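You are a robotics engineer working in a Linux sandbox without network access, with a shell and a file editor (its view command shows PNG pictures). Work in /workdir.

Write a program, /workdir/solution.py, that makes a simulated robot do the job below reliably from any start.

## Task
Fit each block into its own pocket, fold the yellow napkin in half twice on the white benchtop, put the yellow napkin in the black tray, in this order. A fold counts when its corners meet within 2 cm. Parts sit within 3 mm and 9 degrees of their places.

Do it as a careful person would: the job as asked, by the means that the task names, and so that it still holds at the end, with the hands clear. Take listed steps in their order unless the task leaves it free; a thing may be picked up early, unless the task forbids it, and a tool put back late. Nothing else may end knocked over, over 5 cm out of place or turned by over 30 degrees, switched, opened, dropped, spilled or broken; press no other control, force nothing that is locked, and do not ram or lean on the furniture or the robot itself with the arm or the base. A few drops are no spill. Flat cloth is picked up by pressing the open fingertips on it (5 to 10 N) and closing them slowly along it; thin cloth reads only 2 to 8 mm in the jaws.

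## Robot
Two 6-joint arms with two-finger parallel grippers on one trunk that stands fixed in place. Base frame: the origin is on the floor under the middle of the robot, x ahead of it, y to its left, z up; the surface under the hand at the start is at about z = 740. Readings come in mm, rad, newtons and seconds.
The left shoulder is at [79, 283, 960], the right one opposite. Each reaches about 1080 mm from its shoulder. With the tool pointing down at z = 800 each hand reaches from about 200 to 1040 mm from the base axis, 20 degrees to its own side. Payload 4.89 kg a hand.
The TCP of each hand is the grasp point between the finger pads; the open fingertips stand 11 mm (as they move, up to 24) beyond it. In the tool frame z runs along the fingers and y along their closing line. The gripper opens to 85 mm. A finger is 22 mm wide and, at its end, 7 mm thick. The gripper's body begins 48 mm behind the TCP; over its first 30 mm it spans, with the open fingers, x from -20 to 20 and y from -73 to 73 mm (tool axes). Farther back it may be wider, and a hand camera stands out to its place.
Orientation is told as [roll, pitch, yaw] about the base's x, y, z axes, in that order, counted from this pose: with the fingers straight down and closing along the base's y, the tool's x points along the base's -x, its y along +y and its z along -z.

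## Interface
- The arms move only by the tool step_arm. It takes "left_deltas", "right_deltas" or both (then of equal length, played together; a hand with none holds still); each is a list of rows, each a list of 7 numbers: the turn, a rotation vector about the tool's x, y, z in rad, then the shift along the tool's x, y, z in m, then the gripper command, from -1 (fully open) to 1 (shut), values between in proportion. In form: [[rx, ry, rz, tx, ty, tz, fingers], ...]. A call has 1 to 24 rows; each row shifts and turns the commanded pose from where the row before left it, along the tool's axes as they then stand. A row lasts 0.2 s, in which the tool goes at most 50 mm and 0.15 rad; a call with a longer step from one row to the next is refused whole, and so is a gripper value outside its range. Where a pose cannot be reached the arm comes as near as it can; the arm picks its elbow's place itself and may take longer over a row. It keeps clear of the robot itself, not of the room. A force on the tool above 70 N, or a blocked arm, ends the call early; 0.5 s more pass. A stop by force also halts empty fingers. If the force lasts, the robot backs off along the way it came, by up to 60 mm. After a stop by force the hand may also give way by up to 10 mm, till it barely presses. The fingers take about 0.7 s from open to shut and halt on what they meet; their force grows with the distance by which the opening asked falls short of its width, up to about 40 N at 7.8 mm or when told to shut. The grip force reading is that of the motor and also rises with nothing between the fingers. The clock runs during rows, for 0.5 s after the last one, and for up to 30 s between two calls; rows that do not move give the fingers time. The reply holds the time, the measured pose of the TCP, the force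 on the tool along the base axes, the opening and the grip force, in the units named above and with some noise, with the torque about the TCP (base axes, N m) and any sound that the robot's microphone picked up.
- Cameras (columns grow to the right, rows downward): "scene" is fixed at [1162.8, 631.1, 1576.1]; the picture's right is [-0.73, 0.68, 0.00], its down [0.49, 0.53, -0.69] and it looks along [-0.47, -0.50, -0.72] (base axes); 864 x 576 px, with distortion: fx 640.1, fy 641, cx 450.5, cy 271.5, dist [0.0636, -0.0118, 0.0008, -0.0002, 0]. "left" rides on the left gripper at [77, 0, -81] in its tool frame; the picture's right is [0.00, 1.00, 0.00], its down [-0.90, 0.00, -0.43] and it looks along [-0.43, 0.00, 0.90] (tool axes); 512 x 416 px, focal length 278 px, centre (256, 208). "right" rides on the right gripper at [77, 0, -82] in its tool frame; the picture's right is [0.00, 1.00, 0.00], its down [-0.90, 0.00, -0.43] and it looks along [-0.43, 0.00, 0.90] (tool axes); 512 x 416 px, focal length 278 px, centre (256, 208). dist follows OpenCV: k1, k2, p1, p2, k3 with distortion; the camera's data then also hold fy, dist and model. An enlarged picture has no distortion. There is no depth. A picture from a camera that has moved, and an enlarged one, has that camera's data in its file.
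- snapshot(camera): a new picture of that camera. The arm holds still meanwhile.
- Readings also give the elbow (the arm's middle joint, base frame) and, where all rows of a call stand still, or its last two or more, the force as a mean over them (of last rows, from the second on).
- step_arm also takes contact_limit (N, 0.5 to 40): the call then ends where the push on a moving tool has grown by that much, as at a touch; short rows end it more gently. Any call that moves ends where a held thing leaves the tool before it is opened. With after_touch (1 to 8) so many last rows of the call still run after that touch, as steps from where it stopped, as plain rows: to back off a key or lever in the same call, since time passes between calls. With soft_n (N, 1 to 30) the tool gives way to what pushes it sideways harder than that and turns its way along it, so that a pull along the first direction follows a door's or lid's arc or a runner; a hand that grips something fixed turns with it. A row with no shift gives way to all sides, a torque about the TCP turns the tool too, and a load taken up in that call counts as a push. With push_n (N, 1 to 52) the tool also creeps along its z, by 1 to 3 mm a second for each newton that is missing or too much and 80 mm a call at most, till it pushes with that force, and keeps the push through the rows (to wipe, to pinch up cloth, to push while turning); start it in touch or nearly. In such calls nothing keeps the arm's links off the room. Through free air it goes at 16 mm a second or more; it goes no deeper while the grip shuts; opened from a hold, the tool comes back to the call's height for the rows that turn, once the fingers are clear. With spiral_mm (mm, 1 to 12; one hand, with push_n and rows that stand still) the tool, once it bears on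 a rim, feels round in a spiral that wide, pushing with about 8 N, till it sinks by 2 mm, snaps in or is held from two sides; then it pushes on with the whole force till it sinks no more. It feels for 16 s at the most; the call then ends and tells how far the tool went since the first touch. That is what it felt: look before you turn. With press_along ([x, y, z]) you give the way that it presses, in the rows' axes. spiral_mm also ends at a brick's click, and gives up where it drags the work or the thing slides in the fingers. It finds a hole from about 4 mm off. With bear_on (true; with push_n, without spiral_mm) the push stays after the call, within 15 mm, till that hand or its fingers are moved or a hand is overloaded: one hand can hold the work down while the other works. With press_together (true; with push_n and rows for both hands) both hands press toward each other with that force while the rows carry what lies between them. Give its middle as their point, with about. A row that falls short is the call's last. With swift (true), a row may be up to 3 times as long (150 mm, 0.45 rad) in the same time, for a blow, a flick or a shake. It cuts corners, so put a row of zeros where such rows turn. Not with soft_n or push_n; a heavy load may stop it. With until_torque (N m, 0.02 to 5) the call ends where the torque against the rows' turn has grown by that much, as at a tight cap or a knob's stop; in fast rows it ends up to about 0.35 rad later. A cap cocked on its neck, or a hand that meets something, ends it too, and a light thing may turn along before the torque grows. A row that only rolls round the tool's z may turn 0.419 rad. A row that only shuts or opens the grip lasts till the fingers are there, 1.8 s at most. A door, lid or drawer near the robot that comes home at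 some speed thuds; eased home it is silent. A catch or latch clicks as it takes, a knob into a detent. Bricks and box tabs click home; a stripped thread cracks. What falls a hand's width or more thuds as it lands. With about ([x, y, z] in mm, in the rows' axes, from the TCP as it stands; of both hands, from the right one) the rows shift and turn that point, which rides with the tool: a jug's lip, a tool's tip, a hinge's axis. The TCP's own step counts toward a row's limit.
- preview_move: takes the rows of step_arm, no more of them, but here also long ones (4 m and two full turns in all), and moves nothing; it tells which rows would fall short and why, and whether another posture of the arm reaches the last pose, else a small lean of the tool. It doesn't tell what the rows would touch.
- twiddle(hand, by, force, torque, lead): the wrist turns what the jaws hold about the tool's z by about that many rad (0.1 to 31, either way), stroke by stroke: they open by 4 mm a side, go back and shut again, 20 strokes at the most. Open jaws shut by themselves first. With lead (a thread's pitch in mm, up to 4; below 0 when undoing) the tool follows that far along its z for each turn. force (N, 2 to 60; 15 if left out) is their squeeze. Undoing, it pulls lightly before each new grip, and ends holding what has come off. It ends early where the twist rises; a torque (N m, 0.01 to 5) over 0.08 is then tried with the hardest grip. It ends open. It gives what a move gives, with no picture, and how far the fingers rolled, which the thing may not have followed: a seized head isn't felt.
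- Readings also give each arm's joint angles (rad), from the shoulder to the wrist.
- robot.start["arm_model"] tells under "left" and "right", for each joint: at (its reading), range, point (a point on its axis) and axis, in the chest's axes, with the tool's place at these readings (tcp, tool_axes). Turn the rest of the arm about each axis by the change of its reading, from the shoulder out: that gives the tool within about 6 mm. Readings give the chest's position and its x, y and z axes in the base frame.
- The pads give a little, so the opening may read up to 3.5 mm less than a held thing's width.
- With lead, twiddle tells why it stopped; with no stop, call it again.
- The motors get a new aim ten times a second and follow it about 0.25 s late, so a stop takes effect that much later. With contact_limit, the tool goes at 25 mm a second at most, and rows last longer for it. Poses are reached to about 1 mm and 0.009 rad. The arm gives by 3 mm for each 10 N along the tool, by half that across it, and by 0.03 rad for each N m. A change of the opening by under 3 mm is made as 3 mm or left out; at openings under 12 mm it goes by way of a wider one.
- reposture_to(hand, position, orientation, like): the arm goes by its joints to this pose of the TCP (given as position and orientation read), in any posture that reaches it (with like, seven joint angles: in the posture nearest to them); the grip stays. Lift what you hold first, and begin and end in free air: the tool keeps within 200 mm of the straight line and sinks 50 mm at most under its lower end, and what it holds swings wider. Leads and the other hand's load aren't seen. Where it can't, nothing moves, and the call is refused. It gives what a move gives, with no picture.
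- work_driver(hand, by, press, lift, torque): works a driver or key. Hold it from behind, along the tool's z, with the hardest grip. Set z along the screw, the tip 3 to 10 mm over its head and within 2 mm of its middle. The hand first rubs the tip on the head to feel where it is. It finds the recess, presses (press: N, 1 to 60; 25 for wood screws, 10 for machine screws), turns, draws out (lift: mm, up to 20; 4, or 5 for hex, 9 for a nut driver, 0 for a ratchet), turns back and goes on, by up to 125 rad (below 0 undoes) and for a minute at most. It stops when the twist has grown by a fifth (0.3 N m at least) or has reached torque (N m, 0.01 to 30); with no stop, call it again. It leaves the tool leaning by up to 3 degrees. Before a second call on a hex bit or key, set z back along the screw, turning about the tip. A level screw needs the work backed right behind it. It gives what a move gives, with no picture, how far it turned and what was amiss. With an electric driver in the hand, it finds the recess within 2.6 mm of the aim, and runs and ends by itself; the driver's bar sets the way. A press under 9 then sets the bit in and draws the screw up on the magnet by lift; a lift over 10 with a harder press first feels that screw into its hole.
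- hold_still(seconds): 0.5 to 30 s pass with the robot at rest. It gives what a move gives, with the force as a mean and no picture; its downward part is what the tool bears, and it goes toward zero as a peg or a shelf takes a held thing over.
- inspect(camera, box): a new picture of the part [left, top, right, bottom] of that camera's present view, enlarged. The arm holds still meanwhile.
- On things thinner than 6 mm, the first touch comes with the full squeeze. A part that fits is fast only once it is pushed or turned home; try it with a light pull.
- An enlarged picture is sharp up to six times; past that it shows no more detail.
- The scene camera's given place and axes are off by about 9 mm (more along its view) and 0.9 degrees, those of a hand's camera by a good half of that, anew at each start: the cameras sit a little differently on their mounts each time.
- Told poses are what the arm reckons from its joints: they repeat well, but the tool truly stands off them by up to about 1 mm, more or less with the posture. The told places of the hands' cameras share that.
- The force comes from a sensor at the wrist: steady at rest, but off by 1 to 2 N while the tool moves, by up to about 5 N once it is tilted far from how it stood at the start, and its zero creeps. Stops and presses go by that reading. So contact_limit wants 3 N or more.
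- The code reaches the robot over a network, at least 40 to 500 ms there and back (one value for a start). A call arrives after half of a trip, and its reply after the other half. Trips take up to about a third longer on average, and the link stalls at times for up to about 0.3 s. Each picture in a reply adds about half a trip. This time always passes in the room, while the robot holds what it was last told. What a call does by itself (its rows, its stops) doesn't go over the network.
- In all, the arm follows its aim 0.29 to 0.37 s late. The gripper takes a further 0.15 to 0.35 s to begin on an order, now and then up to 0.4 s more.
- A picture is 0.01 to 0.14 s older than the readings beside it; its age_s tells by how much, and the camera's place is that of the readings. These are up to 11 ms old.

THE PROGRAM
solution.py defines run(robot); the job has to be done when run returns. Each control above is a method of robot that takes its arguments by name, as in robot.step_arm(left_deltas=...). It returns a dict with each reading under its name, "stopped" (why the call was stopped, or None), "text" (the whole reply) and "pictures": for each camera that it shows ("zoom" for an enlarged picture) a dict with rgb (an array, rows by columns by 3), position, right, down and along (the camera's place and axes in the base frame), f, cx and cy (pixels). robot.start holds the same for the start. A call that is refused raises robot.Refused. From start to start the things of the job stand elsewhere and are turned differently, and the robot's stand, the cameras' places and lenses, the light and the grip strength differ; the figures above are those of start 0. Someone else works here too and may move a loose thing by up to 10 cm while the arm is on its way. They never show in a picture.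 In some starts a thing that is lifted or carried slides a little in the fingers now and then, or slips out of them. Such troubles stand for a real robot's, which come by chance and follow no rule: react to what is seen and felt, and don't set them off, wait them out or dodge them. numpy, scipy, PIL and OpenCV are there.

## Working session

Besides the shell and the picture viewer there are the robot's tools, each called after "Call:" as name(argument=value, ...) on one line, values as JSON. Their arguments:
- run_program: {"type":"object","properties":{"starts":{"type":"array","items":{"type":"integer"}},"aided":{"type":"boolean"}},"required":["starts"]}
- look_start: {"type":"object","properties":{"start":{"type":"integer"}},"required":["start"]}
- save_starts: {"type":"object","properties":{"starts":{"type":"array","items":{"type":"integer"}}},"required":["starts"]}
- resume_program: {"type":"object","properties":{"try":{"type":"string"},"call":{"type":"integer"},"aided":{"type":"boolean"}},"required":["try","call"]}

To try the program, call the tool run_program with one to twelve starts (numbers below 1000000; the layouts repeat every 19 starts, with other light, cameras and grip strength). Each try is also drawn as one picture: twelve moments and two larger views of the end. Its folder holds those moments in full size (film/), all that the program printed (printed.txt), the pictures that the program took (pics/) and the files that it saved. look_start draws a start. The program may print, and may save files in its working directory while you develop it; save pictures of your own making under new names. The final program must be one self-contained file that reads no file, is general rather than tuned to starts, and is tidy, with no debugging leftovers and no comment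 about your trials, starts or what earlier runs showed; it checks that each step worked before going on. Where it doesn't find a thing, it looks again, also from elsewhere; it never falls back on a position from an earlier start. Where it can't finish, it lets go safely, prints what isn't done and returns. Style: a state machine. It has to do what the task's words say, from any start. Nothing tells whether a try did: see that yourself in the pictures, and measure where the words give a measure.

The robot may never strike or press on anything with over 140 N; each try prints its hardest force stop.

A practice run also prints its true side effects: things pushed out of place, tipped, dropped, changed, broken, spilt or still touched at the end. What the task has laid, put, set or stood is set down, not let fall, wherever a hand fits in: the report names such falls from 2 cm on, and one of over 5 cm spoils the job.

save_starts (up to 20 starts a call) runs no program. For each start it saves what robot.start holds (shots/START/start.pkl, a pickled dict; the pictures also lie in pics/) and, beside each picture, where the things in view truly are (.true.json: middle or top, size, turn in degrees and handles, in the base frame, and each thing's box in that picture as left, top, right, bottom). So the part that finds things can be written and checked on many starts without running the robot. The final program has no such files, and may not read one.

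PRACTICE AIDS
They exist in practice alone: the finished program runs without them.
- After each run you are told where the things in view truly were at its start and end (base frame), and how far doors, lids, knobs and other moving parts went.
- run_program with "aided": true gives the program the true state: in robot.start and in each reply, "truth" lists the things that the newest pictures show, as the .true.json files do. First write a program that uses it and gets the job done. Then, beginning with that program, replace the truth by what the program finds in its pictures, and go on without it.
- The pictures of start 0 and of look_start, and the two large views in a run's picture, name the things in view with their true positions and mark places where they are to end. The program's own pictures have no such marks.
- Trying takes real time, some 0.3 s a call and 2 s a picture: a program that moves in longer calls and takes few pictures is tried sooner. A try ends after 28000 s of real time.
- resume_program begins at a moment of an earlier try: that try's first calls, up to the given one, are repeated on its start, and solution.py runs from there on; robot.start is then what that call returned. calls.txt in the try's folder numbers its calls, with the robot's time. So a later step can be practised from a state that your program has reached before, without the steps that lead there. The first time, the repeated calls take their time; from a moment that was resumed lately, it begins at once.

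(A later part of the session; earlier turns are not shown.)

```bash
cd /workdir && cat src/p2_parts.py src/p4_grips.py src/p7_blocks.py
```

```text
# ---------------------------------------------------------------- the blocks and their board

BLOCK_HEIGHT = 42.0
BLOCK_CHAMFER = 1.3
BOARD_HALF = 84.0
BOARD_HEIGHT = 20.0
POCKET_PITCH = 56.0
POCKET_DEPTH = 13.0
POCKET_PLAY = 0.75


def ring(a, b, corners, phase=0.0):
    t = phase + np.arange(corners) * 2 * np.pi / corners
    return np.column_stack([a * np.cos(t), b * np.sin(t)])


def quad(bottom, top, half_height):
    return np.array([[bottom, -half_height], [top, half_height], [-top, half_height], [-bottom, -half_height]],
                    float)


def grown(polygon, by):
    normals = -left_of(unit(np.roll(polygon, -1, 0) - polygon))
    before = np.roll(normals, 1, 0)
    return polygon + by * (normals + before) / (1 + (normals * before).sum(1))[:, None]


def prism(polygon, low, high):
    return np.vstack([at_height(polygon, low), at_height(polygon, high)])


class Shape:
    """A block: its section, its pocket's cell, how many ways it fits, the closing lines (degrees) along
    which the jaws square it up, those along which they only hold it, and its hue (degrees) and least
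    saturation. Its frame is at mid-height."""

    def __init__(self, name, section, cell, ways, lines, spare_lines, colour):
        self.name, self.section, self.ways, self.colour = name, section, ways, colour
        self.cell = POCKET_PITCH * np.array(cell, float)
        self.lines = [(np.radians(line + flip), line in lines) for line in (*lines, *spare_lines) for flip in (0, 180)]
        self.rim = grown(section, POCKET_PLAY) + self.cell
        end = BLOCK_HEIGHT / 2
        self.corners = np.vstack([prism(section, BLOCK_CHAMFER - end, end - BLOCK_CHAMFER),
                                  prism(grown(section, -BLOCK_CHAMFER), -end, end)])

    def seat(self, board, way=0):
        """The block's frame in its pocket; the board's frame is at the middle of its top."""
        return board @ Frame(at_height(self.cell, BLOCK_HEIGHT / 2 - POCKET_DEPTH),
                             turn(2 * np.pi * way / self.ways))

    def rests(self):
        """The block's frames at rest on a level at z = 0: standing, then lying on each kind of side."""
        frames = [Frame(UP * BLOCK_HEIGHT / 2)]
        count = len(self.section)
        for k in range(count // self.ways):
            a, b = self.section[k], self.section[(k + 1) % count]
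            along = unit(b - a)
            if a @ along < 0 < b @ along:
                inward = left_of(along)
                frames.append(Frame(-UP * (a @ inward), [[*along, 0], [0, 0, -1], [*inward, 0]]))
        return frames


SHAPES = [
    Shape("oblong", quad(19, 19, 9), (0, 0), 2, (0, 90), (), (-95, 0.12)),
    Shape("round", ring(16.5, 16.5, 16), (0, 1), 16, np.arange(11.25, 180, 22.5), (), (125, 0.12)),
    Shape("oval", ring(20, 12, 16), (0, -1), 2, (90,), (0,), (49, 0.25)),
    Shape("half-round", ring(20, 20, 16)[:9] - (0, 9), (1, 0), 1, (90,), (0,), (-25, 0.11)),
    Shape("triangular", ring(21, 21, 3, np.pi / 2), (-1, 0), 3, (30, 90, 150), (), (22, 0.36)),
    Shape("square", quad(14, 14, 14), (-1, 1), 4, (0, 90), (), (2, 0.27)),
    Shape("hexagonal", ring(18, 18, 6), (1, 1), 6, (30, 90, 150), (), (-137, 0.14)),
    Shape("pentagonal", ring(18, 18, 5, np.pi / 2), (-1, -1), 5, (18, 54, 90, 126, 162), (), (180, 0.13)),
    Shape("trapezoid", quad(19, 9, 11), (1, -1), 1, (90,), (0,), None),
]
BOARD_OUTLINE = quad(BOARD_HALF, BOARD_HALF, BOARD_HALF)
BOARD_CORNERS = prism(BOARD_OUTLINE, -BOARD_HEIGHT, 0)


# ---------------------------------------------------------------- choosing a grip on a block

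Grip = namedtuple("Grip", "hold width opening goal cost")
PITCHES = np.radians([0, 10, -10, 20, -20, 30, -26, 38, -31, 45])
LOOK_BACK = 80.0


def surface_points(section, low, high, spacing=5.0):
    """Points on the sides and the top of a prism."""
    edge = np.vstack([np.linspace(a, b, int(length(b - a) / spacing) + 1, endpoint=False)
                      for a, b in zip(section, np.roll(section, -1, 0))])
    middle = section.mean(0)
    rings = int(length(edge - middle).min() / (2 * spacing)) + 1
    top = [at_height(middle + (edge - middle) * k / rings, high) for k in range(rings)]
    return np.vstack(top + [at_height(edge, z) for z in np.linspace(low, high, 4)])


BLOCK_POINTS = {s: surface_points(s.section, -BLOCK_HEIGHT / 2, BLOCK_HEIGHT / 2) for s in SHAPES}
BOARD_POINTS = surface_points(BOARD_OUTLINE, -BOARD_HEIGHT, 0, 6.0)


def hand_room(pose, opening, points, solid=False):
    """The least distance of the hand from the benchtop and from some points; `solid` counts the gap
    between the fingers as part of the hand."""
    boxes = hand_boxes(opening) + solid * [((-11, 11), (-opening / 2, opening / 2), (-45, tip_reach(opening)))]
    boxes = np.sort(np.array(boxes, float), axis=2)
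    middle, half = boxes.mean(2), (boxes[..., 1] - boxes[..., 0]) / 2
    room = (pose.carry(middle)[:, 2] - half @ np.abs(pose.R[2])).min() - BENCH_Z
    near = points[length(points - pose.p) < 190]
    if len(near):
        beyond = np.abs(pose.local(near)[:, None] - middle) - half
        room = min(room, (length(np.maximum(beyond, 0)) + np.minimum(beyond.max(2), 0)).min())
    return room


def jaws_on(shape, line):
    """The point midway between the jaws, and their opening, when they close on a block along a line."""
    across = shape.section @ towards(line)
    along = shape.section @ left_of(towards(line))
    touching = along[(across > across.max() - 0.5) | (across < across.min() + 0.5)]
    middle = towards(line) * (across.max() + across.min()) + left_of(towards(line)) * (touching.max() + touching.min())
    return middle / 2, float(np.ptp(across))


def upright_holds(shape):
    """Tool frames in a standing block's frame, each with the width held and a cost."""
    holds = []
    for line, squares in shape.lines:
        middle, width = jaws_on(shape, line)
        for pitch in PITCHES:
            depth = 10.0 if abs(pitch) < 0.4 else 8.0
            pads = tool_pose(at_height(middle, BLOCK_HEIGHT / 2 - depth), line - np.pi / 2, pitch)
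            holds.append((pads.backed(tip_reach(width) - 10), width, np.degrees(abs(pitch)) + 35 * (not squares)))
    return holds


def raising_holds(shape, block):
    """Holds on a lying block with which it can be stood on its end at -z."""
    holds = []
    for line in heading(np.cross(block.R[2], UP)) + np.array([0, np.pi]):
        middle, width = jaws_on(shape, line)
        for pitch in np.radians([50, 55, 60, 65, -30, -35]):
            for depth in (11.0, 16.0):
                pads = tool_pose(at_height(middle, BLOCK_HEIGHT / 2 - depth), line - np.pi / 2, pitch)
                hold = pads.backed(tip_reach(width) - 10)
                lowest = (block @ hold).carry(box_corners((-11, 11), (0,), (tip_reach(width),)))[:, 2].min()
                lift = max(0.0, block.carry(shape.corners)[:, 2].min() + 1.5 - lowest)
                if (block @ hold).R[2, 2] < -0.45:
                    holds.append((hold.shifted(lift * block.R[2]), width, abs(np.degrees(pitch) - 55) / 3 + depth))
    return holds


def choose_grip(arm, holds, block, goals, around_block, around_goal):
    """The cheapest hold with which the arm can take a block and set it at one of the goals."""
    best = None
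    for hold, width, cost in sorted(holds, key=lambda entry: entry[2]):
        if best and cost >= best.cost:
            break
        pick = block @ hold
        if not arm.reaches(pick, pick.backed(LOOK_BACK), pick.raised(55)):
            continue
        rooms = {opening: min(hand_room(pick.backed(b), opening, around_block) for b in (0, 12, 25))
                 for opening in (width + 18, width + 12, width + 8)}
        opening = max(rooms, key=lambda o: min(rooms[o], 5) + 0.4 * o)
        if rooms[opening] < 0.5:
            continue
        for goal in goals:
            place = goal @ hold
            if not arm.reaches(place, place.raised(45)):
                continue
            swing = abs(arm.angles(place)[0] - arm.angles(pick)[0]) + abs(arm.angles(pick)[0] - arm.angles(arm.pose)[0])
            total = (cost + 3 * swing + 6 * max(0, 5 - rooms[opening]) + (width + 18 - opening)
                     + max(0, 30 - min(arm.slack(place), arm.slack(pick))) / 2
                     + 15 * max(0, max(abs(arm.posture(p).twist) for p in (pick, place)) - 2.5))
            if best and total >= best.cost:
                continue
            room = min(hand_room(place, width + 7, around_goal), arm.ground_room(place), arm.ground_room(pick))
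            total += 4 * max(0, 4 - room)
            if room >= 0.5 and not (best and total >= best.cost):
                best = Grip(hold, width, opening, goal, total)
    return best


# ---------------------------------------------------------------- handling the blocks

CARRY_Z = BENCH_Z + 62 + BLOCK_HEIGHT / 2


class BlockHand:
    """The left hand at work on the blocks. `hold` is the tool's frame in that of the block it holds."""

    def __init__(self, rig, scene):
        self.rig, self.scene, self.arm = rig, scene, rig.left
        self.shape = self.grip = self.hold = None
        self.for_pocket = False

    def seats(self, shape):
        return [shape.seat(self.scene.board, way) for way in range(shape.ways)]

    def grip_for(self, shape, holds, frame, goals):
        """A grip that keeps off the napkin as well, if there is one."""
        hard = self.scene.obstacles(shape)
        return (choose_grip(self.arm, holds, frame, goals, np.vstack([hard, self.scene.napkin_points()]), hard)
                or choose_grip(self.arm, holds, frame, goals, hard, hard))

    def free_places(self, shape, near):
        """Places on the bench with room all round, the handiest first."""
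        front = self.scene.front
        area = Plan((max(front + 70, 400), 20), (max(front + 260, 620), self.scene.board.p[1] + 200), 20.0)
        places = area.places.reshape(-1, 2)
        taken = np.vstack([self.scene.obstacles(shape)[::3], self.scene.napkin_points()[::5]])[:, :2]
        room = length(places[:, None] - taken).min(1)
        order = np.argsort(0.1 * length(places - near[:2]) - np.minimum(room, 110))
        chosen = []
        for place in places[order[room[order] > 45]]:
            if all(length(place - other) > 90 for other in chosen):
                chosen.append(place)
        return chosen[:4]

    def staging_grip(self, shape, frame):
        """A grip with which a block can be stood somewhere from where it can go to its pocket."""
        standing = frame.lean < 0.5
        holds = upright_holds(shape) if standing else raising_holds(shape, frame)
        for place in self.free_places(shape, frame.p):
            stages = [Frame(at_height(place, BENCH_Z + BLOCK_HEIGHT / 2), turn(yaw))
                      for yaw in np.radians(np.arange(0, 360, 30))]
            onward = [(self.grip_for(shape, upright_holds(shape), stage, self.seats(shape)), stage) for stage in stages]
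            good = [stage for grip, stage in onward if grip]
            grip = good and self.grip_for(shape, holds, frame, good)
            if grip or not standing and (grip := self.grip_for(shape, holds, frame, stages)):
                return grip
        return None

    def plan(self):
        """Choose the next block and its grip. Far pockets come first, while the hand can lean over the near ones."""
        scene = self.scene
        for shape in sorted(scene.loose, key=lambda s: -length(s.seat(scene.board).p - self.arm.base)):
            frame = scene.loose[shape]
            grip = frame.lean < 0.5 and self.grip_for(shape, upright_holds(shape), frame, self.seats(shape))
            self.for_pocket = bool(grip)
            grip = grip or self.staging_grip(shape, frame)
            if grip:
                self.shape, self.grip = shape, grip
                return
        raise Trouble("no block can be gripped")

    def take(self):
        """Grip the chosen block and lift it; False if it has been moved in the meantime."""
        rig, scene, arm, shape, grip = self.rig, self.scene, self.arm, self.shape, self.grip
        arm.order = grip.opening
        rig.travel(arm, (scene.loose[shape] @ grip.hold).backed(LOOK_BACK))
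        seen = scene.track(shape, 0.55)
        if seen is None:
            return False
        scene.loose[shape] = seen
        pick = seen @ grip.hold
        rig.go({arm: [pick.backed(32)]})
        touched = rig.move({arm: [pick]}, step=5, contact_limit=5)
        again = None if touched else scene.track(shape, 0.3)
        if again is None or length(again.p - seen.p) > 3:
            rig.go({arm: [arm.pose.backed(45)]}, step=20)
            return False
        rig.set_fingers({arm: 0})
        self.hold = self.squared(seen.inverse() @ arm.pose)
        del scene.loose[shape]
        self.check_width()
        rig.go({arm: [arm.pose.raised(max(30.0, CARRY_Z - seen.p[2]))]}, step=(20,), rest=1)
        self.check_hold(*scene.look(self.held().carry(shape.corners * 1.5)))
        return True

    def squared(self, hold):
        """A measured hold, after the closing jaws have centred the block and squared it up."""
        planned = self.grip.hold
        line = planned.R[:, 1]
        return Frame(hold.p - line * ((hold.p - planned.p) @ line), planned.R)

    def held(self):
        return self.arm.pose @ self.hold.inverse()

    def check_width(self):
        if not -5.0 < self.arm.opening - self.grip.width < 3.0:
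            raise Trouble(f"the jaws read {self.arm.opening:.0f} mm on the {self.shape.name} block")

    def check_hold(self, picture, colours):
        """See whether the block has slid in the fingers, and correct the hold if so."""
        self.check_width()
        expected = self.held()
        axes = picture.tool.R
        near = fit_block(picture, self.shape, expected, freedoms((3, 0.5, 3), (0.01, 0.08, 0.02), axes),
                         (4, 2, 1, 0.8), inner=True)
        far = fit_block(picture, self.shape, expected, freedoms((8, 0.5, 8), (0.01, 0.25, 0.05), axes),
                        (12, 8, 5, 3, 1.5, 0.8), inner=True)
        fit = far if far.support > near.support + 0.1 else near
        slid = length(fit.frame.p - expected.p) > 2.0 or length(rotvec_of(fit.frame.R @ expected.R.T)) > 0.07
        if slid and fit.support > 0.55:
            self.hold = fit.frame.inverse() @ self.arm.pose

    def bring_over(self, goal):
        """Carry the block over everything to above a goal."""
        arm = self.arm
        above = (goal @ self.hold).raised(CARRY_Z - goal.p[2])
        self.rig.go({arm: self.rig.crossing(arm, above, above.p[2])}, step=40, rest=1)
        self.check_width()

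    def fit(self):
        """Put the held block into its pocket and let go; False if it will not go in."""
        rig, scene, arm, shape = self.rig, self.scene, self.arm, self.shape
        in_board = scene.board.inverse() @ self.grip.goal
        for _ in range(3):
            self.bring_over(scene.board @ in_board)
            both = np.vstack([scene.board.carry(BOARD_CORNERS), self.held().carry(shape.corners)])
            picture, colours = scene.look(both)
            self.check_hold(picture, colours)
            if not scene.track_board(picture, {**scene.blocks(), shape: self.held()}):
                scene.find_board()
                continue
            place = scene.board @ in_board @ self.hold
            if not arm.reaches(place, margin=0) or hand_room(place, self.grip.width + 7, scene.obstacles()) < -1:
                return False
            rig.go({arm: [place.raised(POCKET_DEPTH + 22), place.raised(POCKET_DEPTH + 10)]}, step=12)
            rig.move({arm: [place.raised(-6)]}, step=2.5, contact_limit=4)
            for feeling in (dict(push_n=6), dict(push_n=10, spiral_mm=3)):
                if arm.pose.p[2] - place.p[2] > 4:
                    rig.play({arm: [arm.still()] * 5}, press_along=straight_down(arm.pose), **feeling)
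            self.check_width()
            if arm.pose.p[2] - place.p[2] <= 4:
                self.release()
                return True
        return False

    def set_down(self, goal):
        """Stand the held block on the bench."""
        arm, shape = self.arm, self.shape
        self.bring_over(goal)
        self.check_hold(*self.scene.look(self.held().carry(shape.corners * 1.5)))
        place = goal @ self.hold
        self.rig.go({arm: [place.raised(16)]}, step=20)
        self.rig.move({arm: [place.raised(-10)]}, step=4, contact_limit=4)
        self.scene.loose[shape] = goal
        self.release()

    def set_aside(self):
        """Put whatever the hand holds down on a free place, turned as it is."""
        held = self.held()
        low = held.carry(self.shape.corners)[:, 2].min()
        for place in self.free_places(self.shape, held.p) + [held.p]:
            pose = self.arm.pose.shifted(at_height(place[:2] - held.p[:2], BENCH_Z - low))
            if self.arm.reaches(pose, margin=0):
                self.rig.move({self.arm: self.rig.crossing(self.arm, pose.raised(25), pose.p[2] + 62)}, step=35)
                self.rig.move({self.arm: [pose.raised(-15)]}, step=5, contact_limit=4)
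                break
        self.release()

    def release(self):
        arm = self.arm
        self.hold = None
        self.rig.set_fingers({arm: min(FULL_OPENING, max(arm.opening, self.grip.width) + 7)})
        self.rig.go({arm: [arm.pose.raised(25), arm.pose.raised(65)]}, step=(12, 25), rest=1)

    def check_seated(self):
        """Look whether the block that was just let go sits in its pocket."""
        scene, seat = self.scene, self.shape.seat(self.scene.board)
        picture, colours = scene.look(seat.carry(self.shape.corners * 2.2))
        scene.track_board(picture, {**scene.blocks(), self.shape: seat})
        if scene.shows_seated(picture, colours, self.shape):
            scene.seated.add(self.shape)
        return self.shape in scene.seated
```

```bash
cd /workdir && cat src/p1_core.py
```

```text
"""Fit nine blocks into their pockets, fold the napkin twice and lay it in the tray.

Lengths are in mm, angles in rad, and places in the robot's base frame.
"""
from collections import namedtuple
from enum import Enum, auto
from functools import partial
from itertools import product

import cv2
import numpy as np
from scipy import ndimage
from scipy.optimize import least_squares
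from scipy.spatial.transform import Rotation

# ---------------------------------------------------------------- geometry

UP = np.array([0.0, 0.0, 1.0])
FINGERS_DOWN = np.diag([-1.0, 1.0, -1.0])
BENCH_Z = 740.0


class Trouble(Exception):
    """A step did not work out; the text says what was seen or felt."""


def wrap(angle):
    return (angle + np.pi) % (2 * np.pi) - np.pi


def length(v):
    return np.linalg.norm(v, axis=-1)


def unit(v):
    v = np.asarray(v, float)
    return v / np.maximum(length(v), 1e-9)[..., None]


def heading(v):
    return float(np.arctan2(v[1], v[0]))


def towards(angle):
    return np.array([np.cos(angle), np.sin(angle)])


def left_of(v):
    return np.stack([-v[..., 1], v[..., 0]], -1)


def at_height(xy, z):
    xy = np.asarray(xy, float)[..., :2]
    return np.concatenate([xy, np.full(xy.shape[:-1] + (1,), float(z))], -1)


def turn(yaw=0.0, pitch=0.0, roll=0.0):
    cy, sy, cp, sp, cr, sr = (f(a) for a in (yaw, pitch, roll) for f in (np.cos, np.sin))
    return np.array([[cy * cp, cy * sp * sr - sy * cr, cy * sp * cr + sy * sr],
                     [sy * cp, sy * sp * sr + cy * cr, sy * sp * cr - cy * sr],
                     [-sp, cp * sr, cp * cr]])


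def spin(rotvec):
    return cv2.Rodrigues(np.asarray(rotvec, float))[0]


def rotvec_of(axes):
    return Rotation.from_matrix(axes).as_rotvec()


class Frame:
    """A rigid placement: origin p and axes R (as columns)."""

    def __init__(self, p, R=None):
        self.p = np.array(p, float)
        self.R = np.eye(3) if R is None else np.array(R, float)

    def __matmul__(self, other):
        return Frame(self.p + self.R @ other.p, self.R @ other.R)

    def inverse(self):
        return Frame(-self.R.T @ self.p, self.R.T)

    def carry(self, points):
        return np.asarray(points, float) @ self.R.T + self.p

    def local(self, points):
        return (np.asarray(points, float) - self.p) @ self.R

    def shifted(self, by):
        return Frame(self.p + by, self.R)

    def raised(self, by):
        return self.shifted(by * UP)

    def backed(self, by):
        return self.shifted(-by * self.R[:, 2])

    @property
    def yaw(self):
        return heading(self.R[:, 0])

    @property
    def lean(self):
        return float(np.arccos(np.clip(abs(self.R[2, 2]), 0, 1)))


def tool_pose(p, yaw=0.0, pitch=0.0, roll=0.0):
    return Frame(p, turn(yaw, pitch, roll) @ FINGERS_DOWN)


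def tool_angles(pose):
    m = pose.R @ FINGERS_DOWN
    return np.array([np.arctan2(m[1, 0], m[0, 0]), -np.arcsin(np.clip(m[2, 0], -1, 1)),
                     np.arctan2(m[2, 1], m[2, 2])])


def straight_down(pose):
    """The way down, in a tool's axes."""
    return [float(v) for v in -pose.R[2]]


def outside_by(polygon, points):
    """Signed distance of points from a convex, anticlockwise polygon (a lower bound outside)."""
    normals = -left_of(unit(np.roll(polygon, -1, 0) - polygon))
    return (points @ normals.T - (polygon * normals).sum(1)).max(-1)


def hull_of(points):
    return cv2.convexHull(np.float32(points))[:, 0].astype(float)


# ---------------------------------------------------------------- cameras

class Picture:
    """An image with its camera; `fix` corrects the told camera place, in the camera's own axes."""

    def __init__(self, data, fix=None):
        self.rgb = np.asarray(data["rgb"])
        axes = np.column_stack([data["right"], data["down"], data["along"]])
        u, _, vt = np.linalg.svd(axes)
        self.told = Frame(data["position"], u @ vt)
        self.camera = self.told if fix is None else self.told @ fix
        self.f = np.array([data["f"], data.get("fy", data["f"])], float)
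        self.centre = np.array([data["cx"], data["cy"]], float) - 0.5
        self.size = np.array(self.rgb.shape[1::-1])
        if np.any(data.get("dist", 0)):
            matrix = np.array([[self.f[0], 0, self.centre[0]], [0, self.f[1], self.centre[1]], [0, 0, 1]])
            self.rgb = cv2.undistort(self.rgb, matrix, np.asarray(data["dist"], float))
        self.hand = np.zeros(self.rgb.shape[:2], bool)
        self.tool = None

    def pixels(self, points, camera=None):
        q = (camera or self.camera).local(points)
        return self.centre + self.f * q[..., :2] / np.maximum(q[..., 2:], 1.0)

    def rays(self, pixels):
        q = (np.asarray(pixels, float) - self.centre) / self.f
        return unit(at_height(q, 1.0) @ self.camera.R.T)

    def on_level(self, pixels, z):
        d = self.rays(pixels)
        return self.camera.p + d * (z - self.camera.p[2]) / np.minimum(d[..., 2:], -1e-3)

    def scale_at(self, point):
        """Pixels to the mm at a point."""
        return self.f[0] / max(self.camera.local(point)[2], 1.0)

    def shows(self, pixels, margin=2):
        inside = ((pixels >= margin) & (pixels <= self.size - 1 - margin)).all(-1)
        ij = np.clip(np.round(pixels), 0, self.size - 1).astype(int)
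        return inside & ~self.hand[ij[..., 1], ij[..., 0]]

    def outline_mask(self, points):
        mask = np.zeros(self.rgb.shape[:2], np.uint8)
        hull = hull_of(np.clip(self.pixels(points), -4000, 4000))
        cv2.fillConvexPoly(mask, np.int32(np.round(hull * 8)), 1, shift=3)
        return mask > 0


def sample(image, pixels):
    """Bilinear samples of an image at an array of (column, row) places."""
    pixels = np.float32(pixels)
    flat = pixels.reshape(-1, 2)
    grid = np.resize(flat, (len(flat) // 1000 + 1, 1000, 2))
    values = cv2.remap(image, grid, None, cv2.INTER_LINEAR, borderMode=cv2.BORDER_REPLICATE)
    return values.reshape((-1,) + image.shape[2:])[:len(flat)].reshape(pixels.shape[:-1] + image.shape[2:])


# ---------------------------------------------------------------- the robot

FULL_OPENING = 85.0
ROW_TURN = 0.14
ROW_SHIFT = 46.0
TRAVEL_Z = BENCH_Z + 125
HAND_BALLS = np.array([(0, y, z, r) for y, z, r in ((22, 8, 16), (34, -25, 22), (36, -62, 32)) for y in (-y, y)]
                      + [(0, 0, -100, 45), (0, 0, -150, 45), (0, 0, -195, 45), (80, 0, -88, 36), (-48, 0, -110, 34)])

Posture = namedtuple("Posture", "azimuth stretch twist across wrist")


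def tip_reach(opening):
    """How far the fingertips stand beyond the TCP."""
    return 24.0 - 13.0 * (opening / FULL_OPENING) ** 2


def box_corners(x, y, z):
    return np.array([(a, b, c) for a in x for b in y for c in z], float)


def hand_boxes(opening):
    """Finger pads, finger links, body and camera as (x, y, z) ranges in the tool frame."""
    tip, pad = tip_reach(opening), opening / 2
    boxes = [((-38, 38), (-45, 45), (-150, -60)), ((-20, 20), (-66, 66), (-80, -42)),
             ((55, 105), (-24, 24), (-110, -62)), ((-70, -35), (-30, 30), (-140, -80))]
    for s in (-1, 1):
        boxes.append(((-11, 11), (s * pad, s * (pad + 8)), (tip - 38, tip)))
        boxes.append(((-14, 14), (s * pad, s * (pad + 28)), (-45, tip - 36)))
    return boxes


class Arm:
    """One arm: its reach, its readings and its camera's mount."""

    def __init__(self, name, start):
        model = start["arm_model"][name]
        points = np.array(model["point"], float)
        axes = np.array(model["axis"], float)
        tcp = np.array(model["tcp"], float)
        across = unit(axes[1])

        def in_plane(v):
            return float(length(v - (v @ across) * across))

        self.name = name
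        self.side = 1 if name == "left" else -1
        self.base = np.array(start["chest position"], float) + at_height(points[0], points[1][2])
        self.upper, self.fore = in_plane(points[3] - points[1]), in_plane(points[4] - points[3])
        self.span = self.upper + self.fore
        self.offset = abs(float((tcp - points[0]) @ across))
        self.wrist = abs(float((points[6] - points[5]) @ axes[5]))
        self.hand_length = abs(float((tcp - points[5]) @ axes[6]))
        self.twist_limit = float(model["range"][6][1])
        self.parking = tool_pose((380, self.side * 540, 1050))
        self.read(start)
        self.order = self.opening
        self.mount = self.pose.inverse() @ Picture(start["pictures"][name]).told
        self.fix = Frame([0, 0, 0])

    def read(self, reply):
        roll, pitch, yaw = reply[self.name + "_orientation"]
        self.pose = tool_pose(reply[self.name + "_position"], yaw, pitch, roll)
        self.opening = float(reply[self.name + "_gripper_width"])
        self.force = np.array(reply.get(self.name + "_mean force", reply[self.name + "_force"]), float)
        self.torque = np.array(reply[self.name + "_ft_torque"], float) @ self.pose.R

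    def posture(self, pose):
        """The arm plane's azimuth, the stretch from shoulder to wrist, the last joint's angle, the
        fingers' part across the arm plane and the place of the middle wrist joint."""
        z = pose.R[:, 2]
        w = pose.p - self.hand_length * z - self.base
        azimuth = heading(w) + self.side * np.arcsin(min(1.0, self.offset / max(np.hypot(w[0], w[1]), 1.0)))
        c, s = np.cos(azimuth), np.sin(azimuth)
        u = unit([-z[2] * c, -z[2] * s, z[0] * c + z[1] * s])
        w = w - self.wrist * u
        twist = -wrap(np.pi - np.arctan2(u @ pose.R[:, 1], u @ pose.R[:, 0]))
        return Posture(azimuth, np.hypot(w[0] * c + w[1] * s, w[2]), twist, z[1] * c - z[0] * s, self.base + w)

    def slack(self, pose):
        """How much farther the arm could stretch; below zero where the pose is out of reach."""
        posture = self.posture(pose)
        if abs(posture.twist) > self.twist_limit - 0.04 or abs(posture.across) > 0.9 or posture.stretch < 150:
            return -1000.0
        return self.span - posture.stretch

    def bulk(self, pose):
        """Balls (x, y, z, radius) that enclose the hand, the wrist and the forearm."""
        posture = self.posture(pose)
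        out = at_height(towards(posture.azimuth), 0)
        root = posture.wrist + self.side * self.offset * np.cross(UP, out)
        rise = np.arctan2((root - self.base)[2], (root - self.base) @ out)
        rise += np.arccos(np.clip((self.upper ** 2 + posture.stretch ** 2 - self.fore ** 2)
                                  / (2 * self.upper * posture.stretch), -1, 1))
        elbow = self.base + self.upper * (np.cos(rise) * out + np.sin(rise) * UP)
        joints = [pose.backed(self.hand_length).p, posture.wrist, root, elbow]
        links = np.vstack([np.linspace(a, b, n) for a, b, n in zip(joints, joints[1:], (3, 4, 9))])
        hand = np.c_[pose.carry(HAND_BALLS[:, :3]), HAND_BALLS[:, 3]]
        return np.vstack([hand, np.c_[links, np.repeat((56, 74), (8, 8))]])

    def ground_room(self, pose):
        """How far the wrist and the forearm keep above the things on the bench."""
        links = self.bulk(pose)[len(HAND_BALLS):]
        return float((links[:, 2] - links[:, 3]).min() - BENCH_Z - 50)

    def leaning_out(self, pose, pivot):
        """The pose, leant about a point toward the shoulder as little as it takes to reach it."""
        axis = np.cross(at_height(towards(self.posture(pose).azimuth), 0), UP)
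        for lean in np.arange(0, 1.3, 0.05):
            leant = Frame(pivot, spin(lean * axis)) @ pose.shifted(-pivot)
            if self.posture(leant).stretch < self.span - 15:
                break
        return leant

    def facing(self, target, distance, yaw=None):
        """A pose from which the camera has a good view of a target."""
        yaw = self.posture(tool_pose(target)).azimuth if yaw is None else yaw
        return self.leaning_out(tool_pose(target, yaw).backed(distance), np.asarray(target, float))

    def reaches(self, *poses, margin=6.0):
        return all(self.slack(pose) >= margin for pose in poses)

    def angles(self, pose):
        """Yaw, pitch and roll, with the yaw counted so that the wrist never winds past its stop."""
        posture, angles = self.posture(pose), tool_angles(pose)
        angles[0] = posture.azimuth + posture.twist + wrap(angles[0] - posture.azimuth - posture.twist)
        return angles

    def drawn_in(self, pose):
        """The pose, drawn toward the shoulder as far as it takes to reach it."""
        inward = at_height(unit((self.base - pose.p)[:2]), 0)
        for _ in range(60):
            excess = self.posture(pose).stretch - self.span + 5
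            if excess <= 0:
                break
            pose = pose.shifted(inward * max(excess, 1.0))
        return pose

    def between(self, a, b, fractions):
        first, last = self.angles(a), self.angles(b)
        return [self.drawn_in(tool_pose(a.p + (b.p - a.p) * t, *(first + (last - first) * t)))
                for t in fractions]

    def rows_needed(self, a, b, step):
        return max(length(b.p - a.p) / step, length(self.angles(b) - self.angles(a)) / ROW_TURN)

    def row(self, a, b):
        step = a.inverse() @ b
        fingers = np.clip(1 - 2 * self.order / FULL_OPENING, -1, 1)
        return [float(v) for v in (*rotvec_of(step.R), *(step.p / 1000), fingers)]

    def still(self):
        return self.row(self.pose, self.pose)

    def hand_mask(self, picture):
        """Where this hand's own fingers show in its camera's picture."""
        mask = np.zeros(picture.rgb.shape[:2], bool)
        for x, y, z in hand_boxes(self.opening)[4:]:
            grown = [(min(r) - 1.5, max(r) + 1.5) for r in (x, y, z)]
            mask |= picture.outline_mask(picture.tool.carry(box_corners(*grown)))
        for x, y, z in [((-20, 20), (-75, 75), (-70, -36))]:
            mask |= picture.outline_mask(picture.tool.carry(box_corners(x, y, z)))
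        return mask


class Rig:
    """The robot's controls, in terms of poses and pictures."""

    def __init__(self, robot):
        self.robot = robot
        self.left, self.right = self.arms = [Arm(name, robot.start) for name in ("left", "right")]
        self.lens = {name: Picture(data) for name, data in robot.start["pictures"].items()}
        self.reply = robot.start

    def other(self, arm):
        return self.right if arm is self.left else self.left

    def arm_gap(self, poses):
        """The room between the two arms, with one or both at the given poses."""
        a, b = (arm.bulk(poses.get(arm, arm.pose)) for arm in self.arms)
        return float((length(a[:, None, :3] - b[:, :3]) - a[:, None, 3] - b[:, 3]).min())

    def call(self, control, **arguments):
        try:
            reply = getattr(self.robot, control)(**arguments)
        except self.robot.Refused as refusal:
            raise Trouble(f"{control} was refused: {refusal}") from None
        if "left_position" in reply:
            self.reply = reply
            for arm in self.arms:
                arm.read(reply)
        return reply

    def play(self, rows, **options):
        """Play rows for one or both hands; gives the reason of a stop, or None."""
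        for first in range(0, len(next(iter(rows.values()))), 24):
            part = {arm.name + "_deltas": own[first:first + 24] for arm, own in rows.items()}
            reply = self.call("step_arm", **part, **options)
            if reply["stopped"]:
                return reply["stopped"]
        return None

    def plan_rows(self, paths, step):
        """Rows through each hand's way points; the hands pass their way points together."""
        here = {arm: arm.pose for arm in paths}
        rows = {arm: [] for arm in paths}
        steps = np.broadcast_to(step, len(next(iter(paths.values()))))
        for goals, step in zip(zip(*paths.values()), steps):
            legs = dict(zip(paths, goals))
            count = max(1, int(np.ceil(max(a.rows_needed(here[a], g, step) for a, g in legs.items()))))
            for _ in range(30):
                fractions = np.arange(1, count + 1) / count
                poses = {a: [here[a]] + a.between(here[a], g, fractions) for a, g in legs.items()}
                new = {a: [a.row(p, q) for p, q in zip(own, own[1:])] for a, own in poses.items()}
                every = np.vstack(list(new.values()))
                if length(every[:, :3]).max() < 0.149 and length(every[:, 3:6]).max() < 0.0495:
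                    break
                count += 1 + count // 5
            for arm in paths:
                rows[arm] += new[arm]
                here[arm] = poses[arm][-1]
        return rows

    def move(self, paths, step=ROW_SHIFT, rest=0, **options):
        """Move through way points at `step` mm a row; gives the reason of a stop, or None."""
        rows = self.plan_rows(paths, step)
        return self.play({arm: own + [arm.still()] * rest for arm, own in rows.items()}, **options)

    def go(self, paths, step=ROW_SHIFT, rest=0):
        """A move through free air that has to arrive."""
        stop = self.move(paths, step, rest)
        for arm, path in paths.items():
            miss = length(arm.pose.p - arm.drawn_in(path[-1]).p)
            if stop or miss > 20:
                raise Trouble(f"the {arm.name} hand ended {miss:.0f} mm short ({stop or 'out of reach'})")

    def preview(self, paths):
        """What the robot says of a move through some way points."""
        rows = {}
        for arm, path in paths.items():
            poses = [arm.pose]
            for goal in path:
                poses += arm.between(poses[-1], goal, (1 / 3, 2 / 3, 1))
            rows[arm.name + "_deltas"] = [arm.row(a, b) for a, b in zip(poses, poses[1:])]
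        return self.call("preview_move", **rows)["text"]

    def allows(self, arm, path):
        """Whether a hand can go through some way points without meeting the robot itself."""
        return arm.reaches(*path) and "fall short" not in self.preview({arm: path})

    def crossing(self, arm, goal, height=TRAVEL_Z):
        """Way points that rise to a safe height, cross over and come down on the goal."""
        return [arm.pose.raised(max(0.0, height - arm.pose.p[2])),
                goal.raised(max(0.0, height - goal.p[2])), goal]

    def park(self, arm):
        self.travel(arm, arm.parking)

    def clear_way(self, paths):
        """Whether the arms keep apart along these way points."""
        here, gap = {arm: arm.pose for arm in paths}, np.inf
        for goals in zip(*paths.values()):
            legs = {arm: arm.between(here[arm], goal, (0.25, 0.5, 0.75, 1)) for arm, goal in zip(paths, goals)}
            gap = min(gap, *(self.arm_gap(dict(zip(legs, poses))) for poses in zip(*legs.values())))
            here = dict(zip(paths, goals))
        return gap > 200 or gap > 5 and "other arm" not in self.preview(paths)

    def travel(self, arm, goal, height=TRAVEL_Z):
        """Take one hand to a pose over everything on the bench; the other one makes way if it has to."""
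        path = self.crossing(arm, goal, height)
        if not self.clear_way({arm: path}):
            other = self.other(arm)
            aside = self.crossing(other, other.pose.shifted((0, other.side * 200, 0)), BENCH_Z + 100)
            self.move({other: aside + [other.parking]})
        self.go({arm: path}, rest=1)

    def travel_both(self, goals):
        """Take both hands to their poses: together, or else each from its own side, one after the other."""
        direct = {arm: self.crossing(arm, goal) for arm, goal in goals.items()}
        beside = {arm: self.crossing(arm, goal.shifted((0, arm.side * 200, 0))) for arm, goal in goals.items()}
        in_turn = [{arm: beside[arm] + [goal if arm is first else beside[arm][-1], goal] for arm, goal in goals.items()}
                   for first in self.arms]
        self.go(next((paths for paths in [direct] + in_turn if self.clear_way(paths)), direct))

    def set_fingers(self, openings, rest=1):
        for arm, opening in openings.items():
            arm.order = opening
        self.play({arm: [arm.still()] * (1 + rest) for arm in openings})

    def view(self, arm, points=None):
        """A picture from a hand's camera, enlarged on some points if they are given."""
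        if points is None:
            data = self.call("snapshot", camera=arm.name)["pictures"][arm.name]
        else:
            box = self.box_round(self.lens[arm.name], arm.pose @ arm.mount @ arm.fix, points)
            data = self.call("inspect", camera=arm.name, box=box)["pictures"]["zoom"]
        picture = Picture(data, arm.fix)
        picture.tool = picture.told @ arm.mount.inverse()
        picture.hand = arm.hand_mask(picture)
        return picture

    def overview(self, points=None):
        """A picture from the fixed camera, enlarged on some points if they are given."""
        if points is None:
            return Picture(self.call("snapshot", camera="scene")["pictures"]["scene"])
        box = self.box_round(self.lens["scene"], self.lens["scene"].camera, points)
        return Picture(self.call("inspect", camera="scene", box=box)["pictures"]["zoom"])

    @staticmethod
    def box_round(lens, camera, points):
        pixels = np.clip(lens.pixels(points, camera), 0, lens.size)
        low, high = pixels.min(0), pixels.max(0)
        half = lens.size * np.clip(((high - low) / lens.size).max(), 1 / 6, 1) / 2
        middle = np.clip((low + high) / 2, half, lens.size - half)
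        return [int(round(v)) for v in (*(middle - half), *(middle + half))]
```

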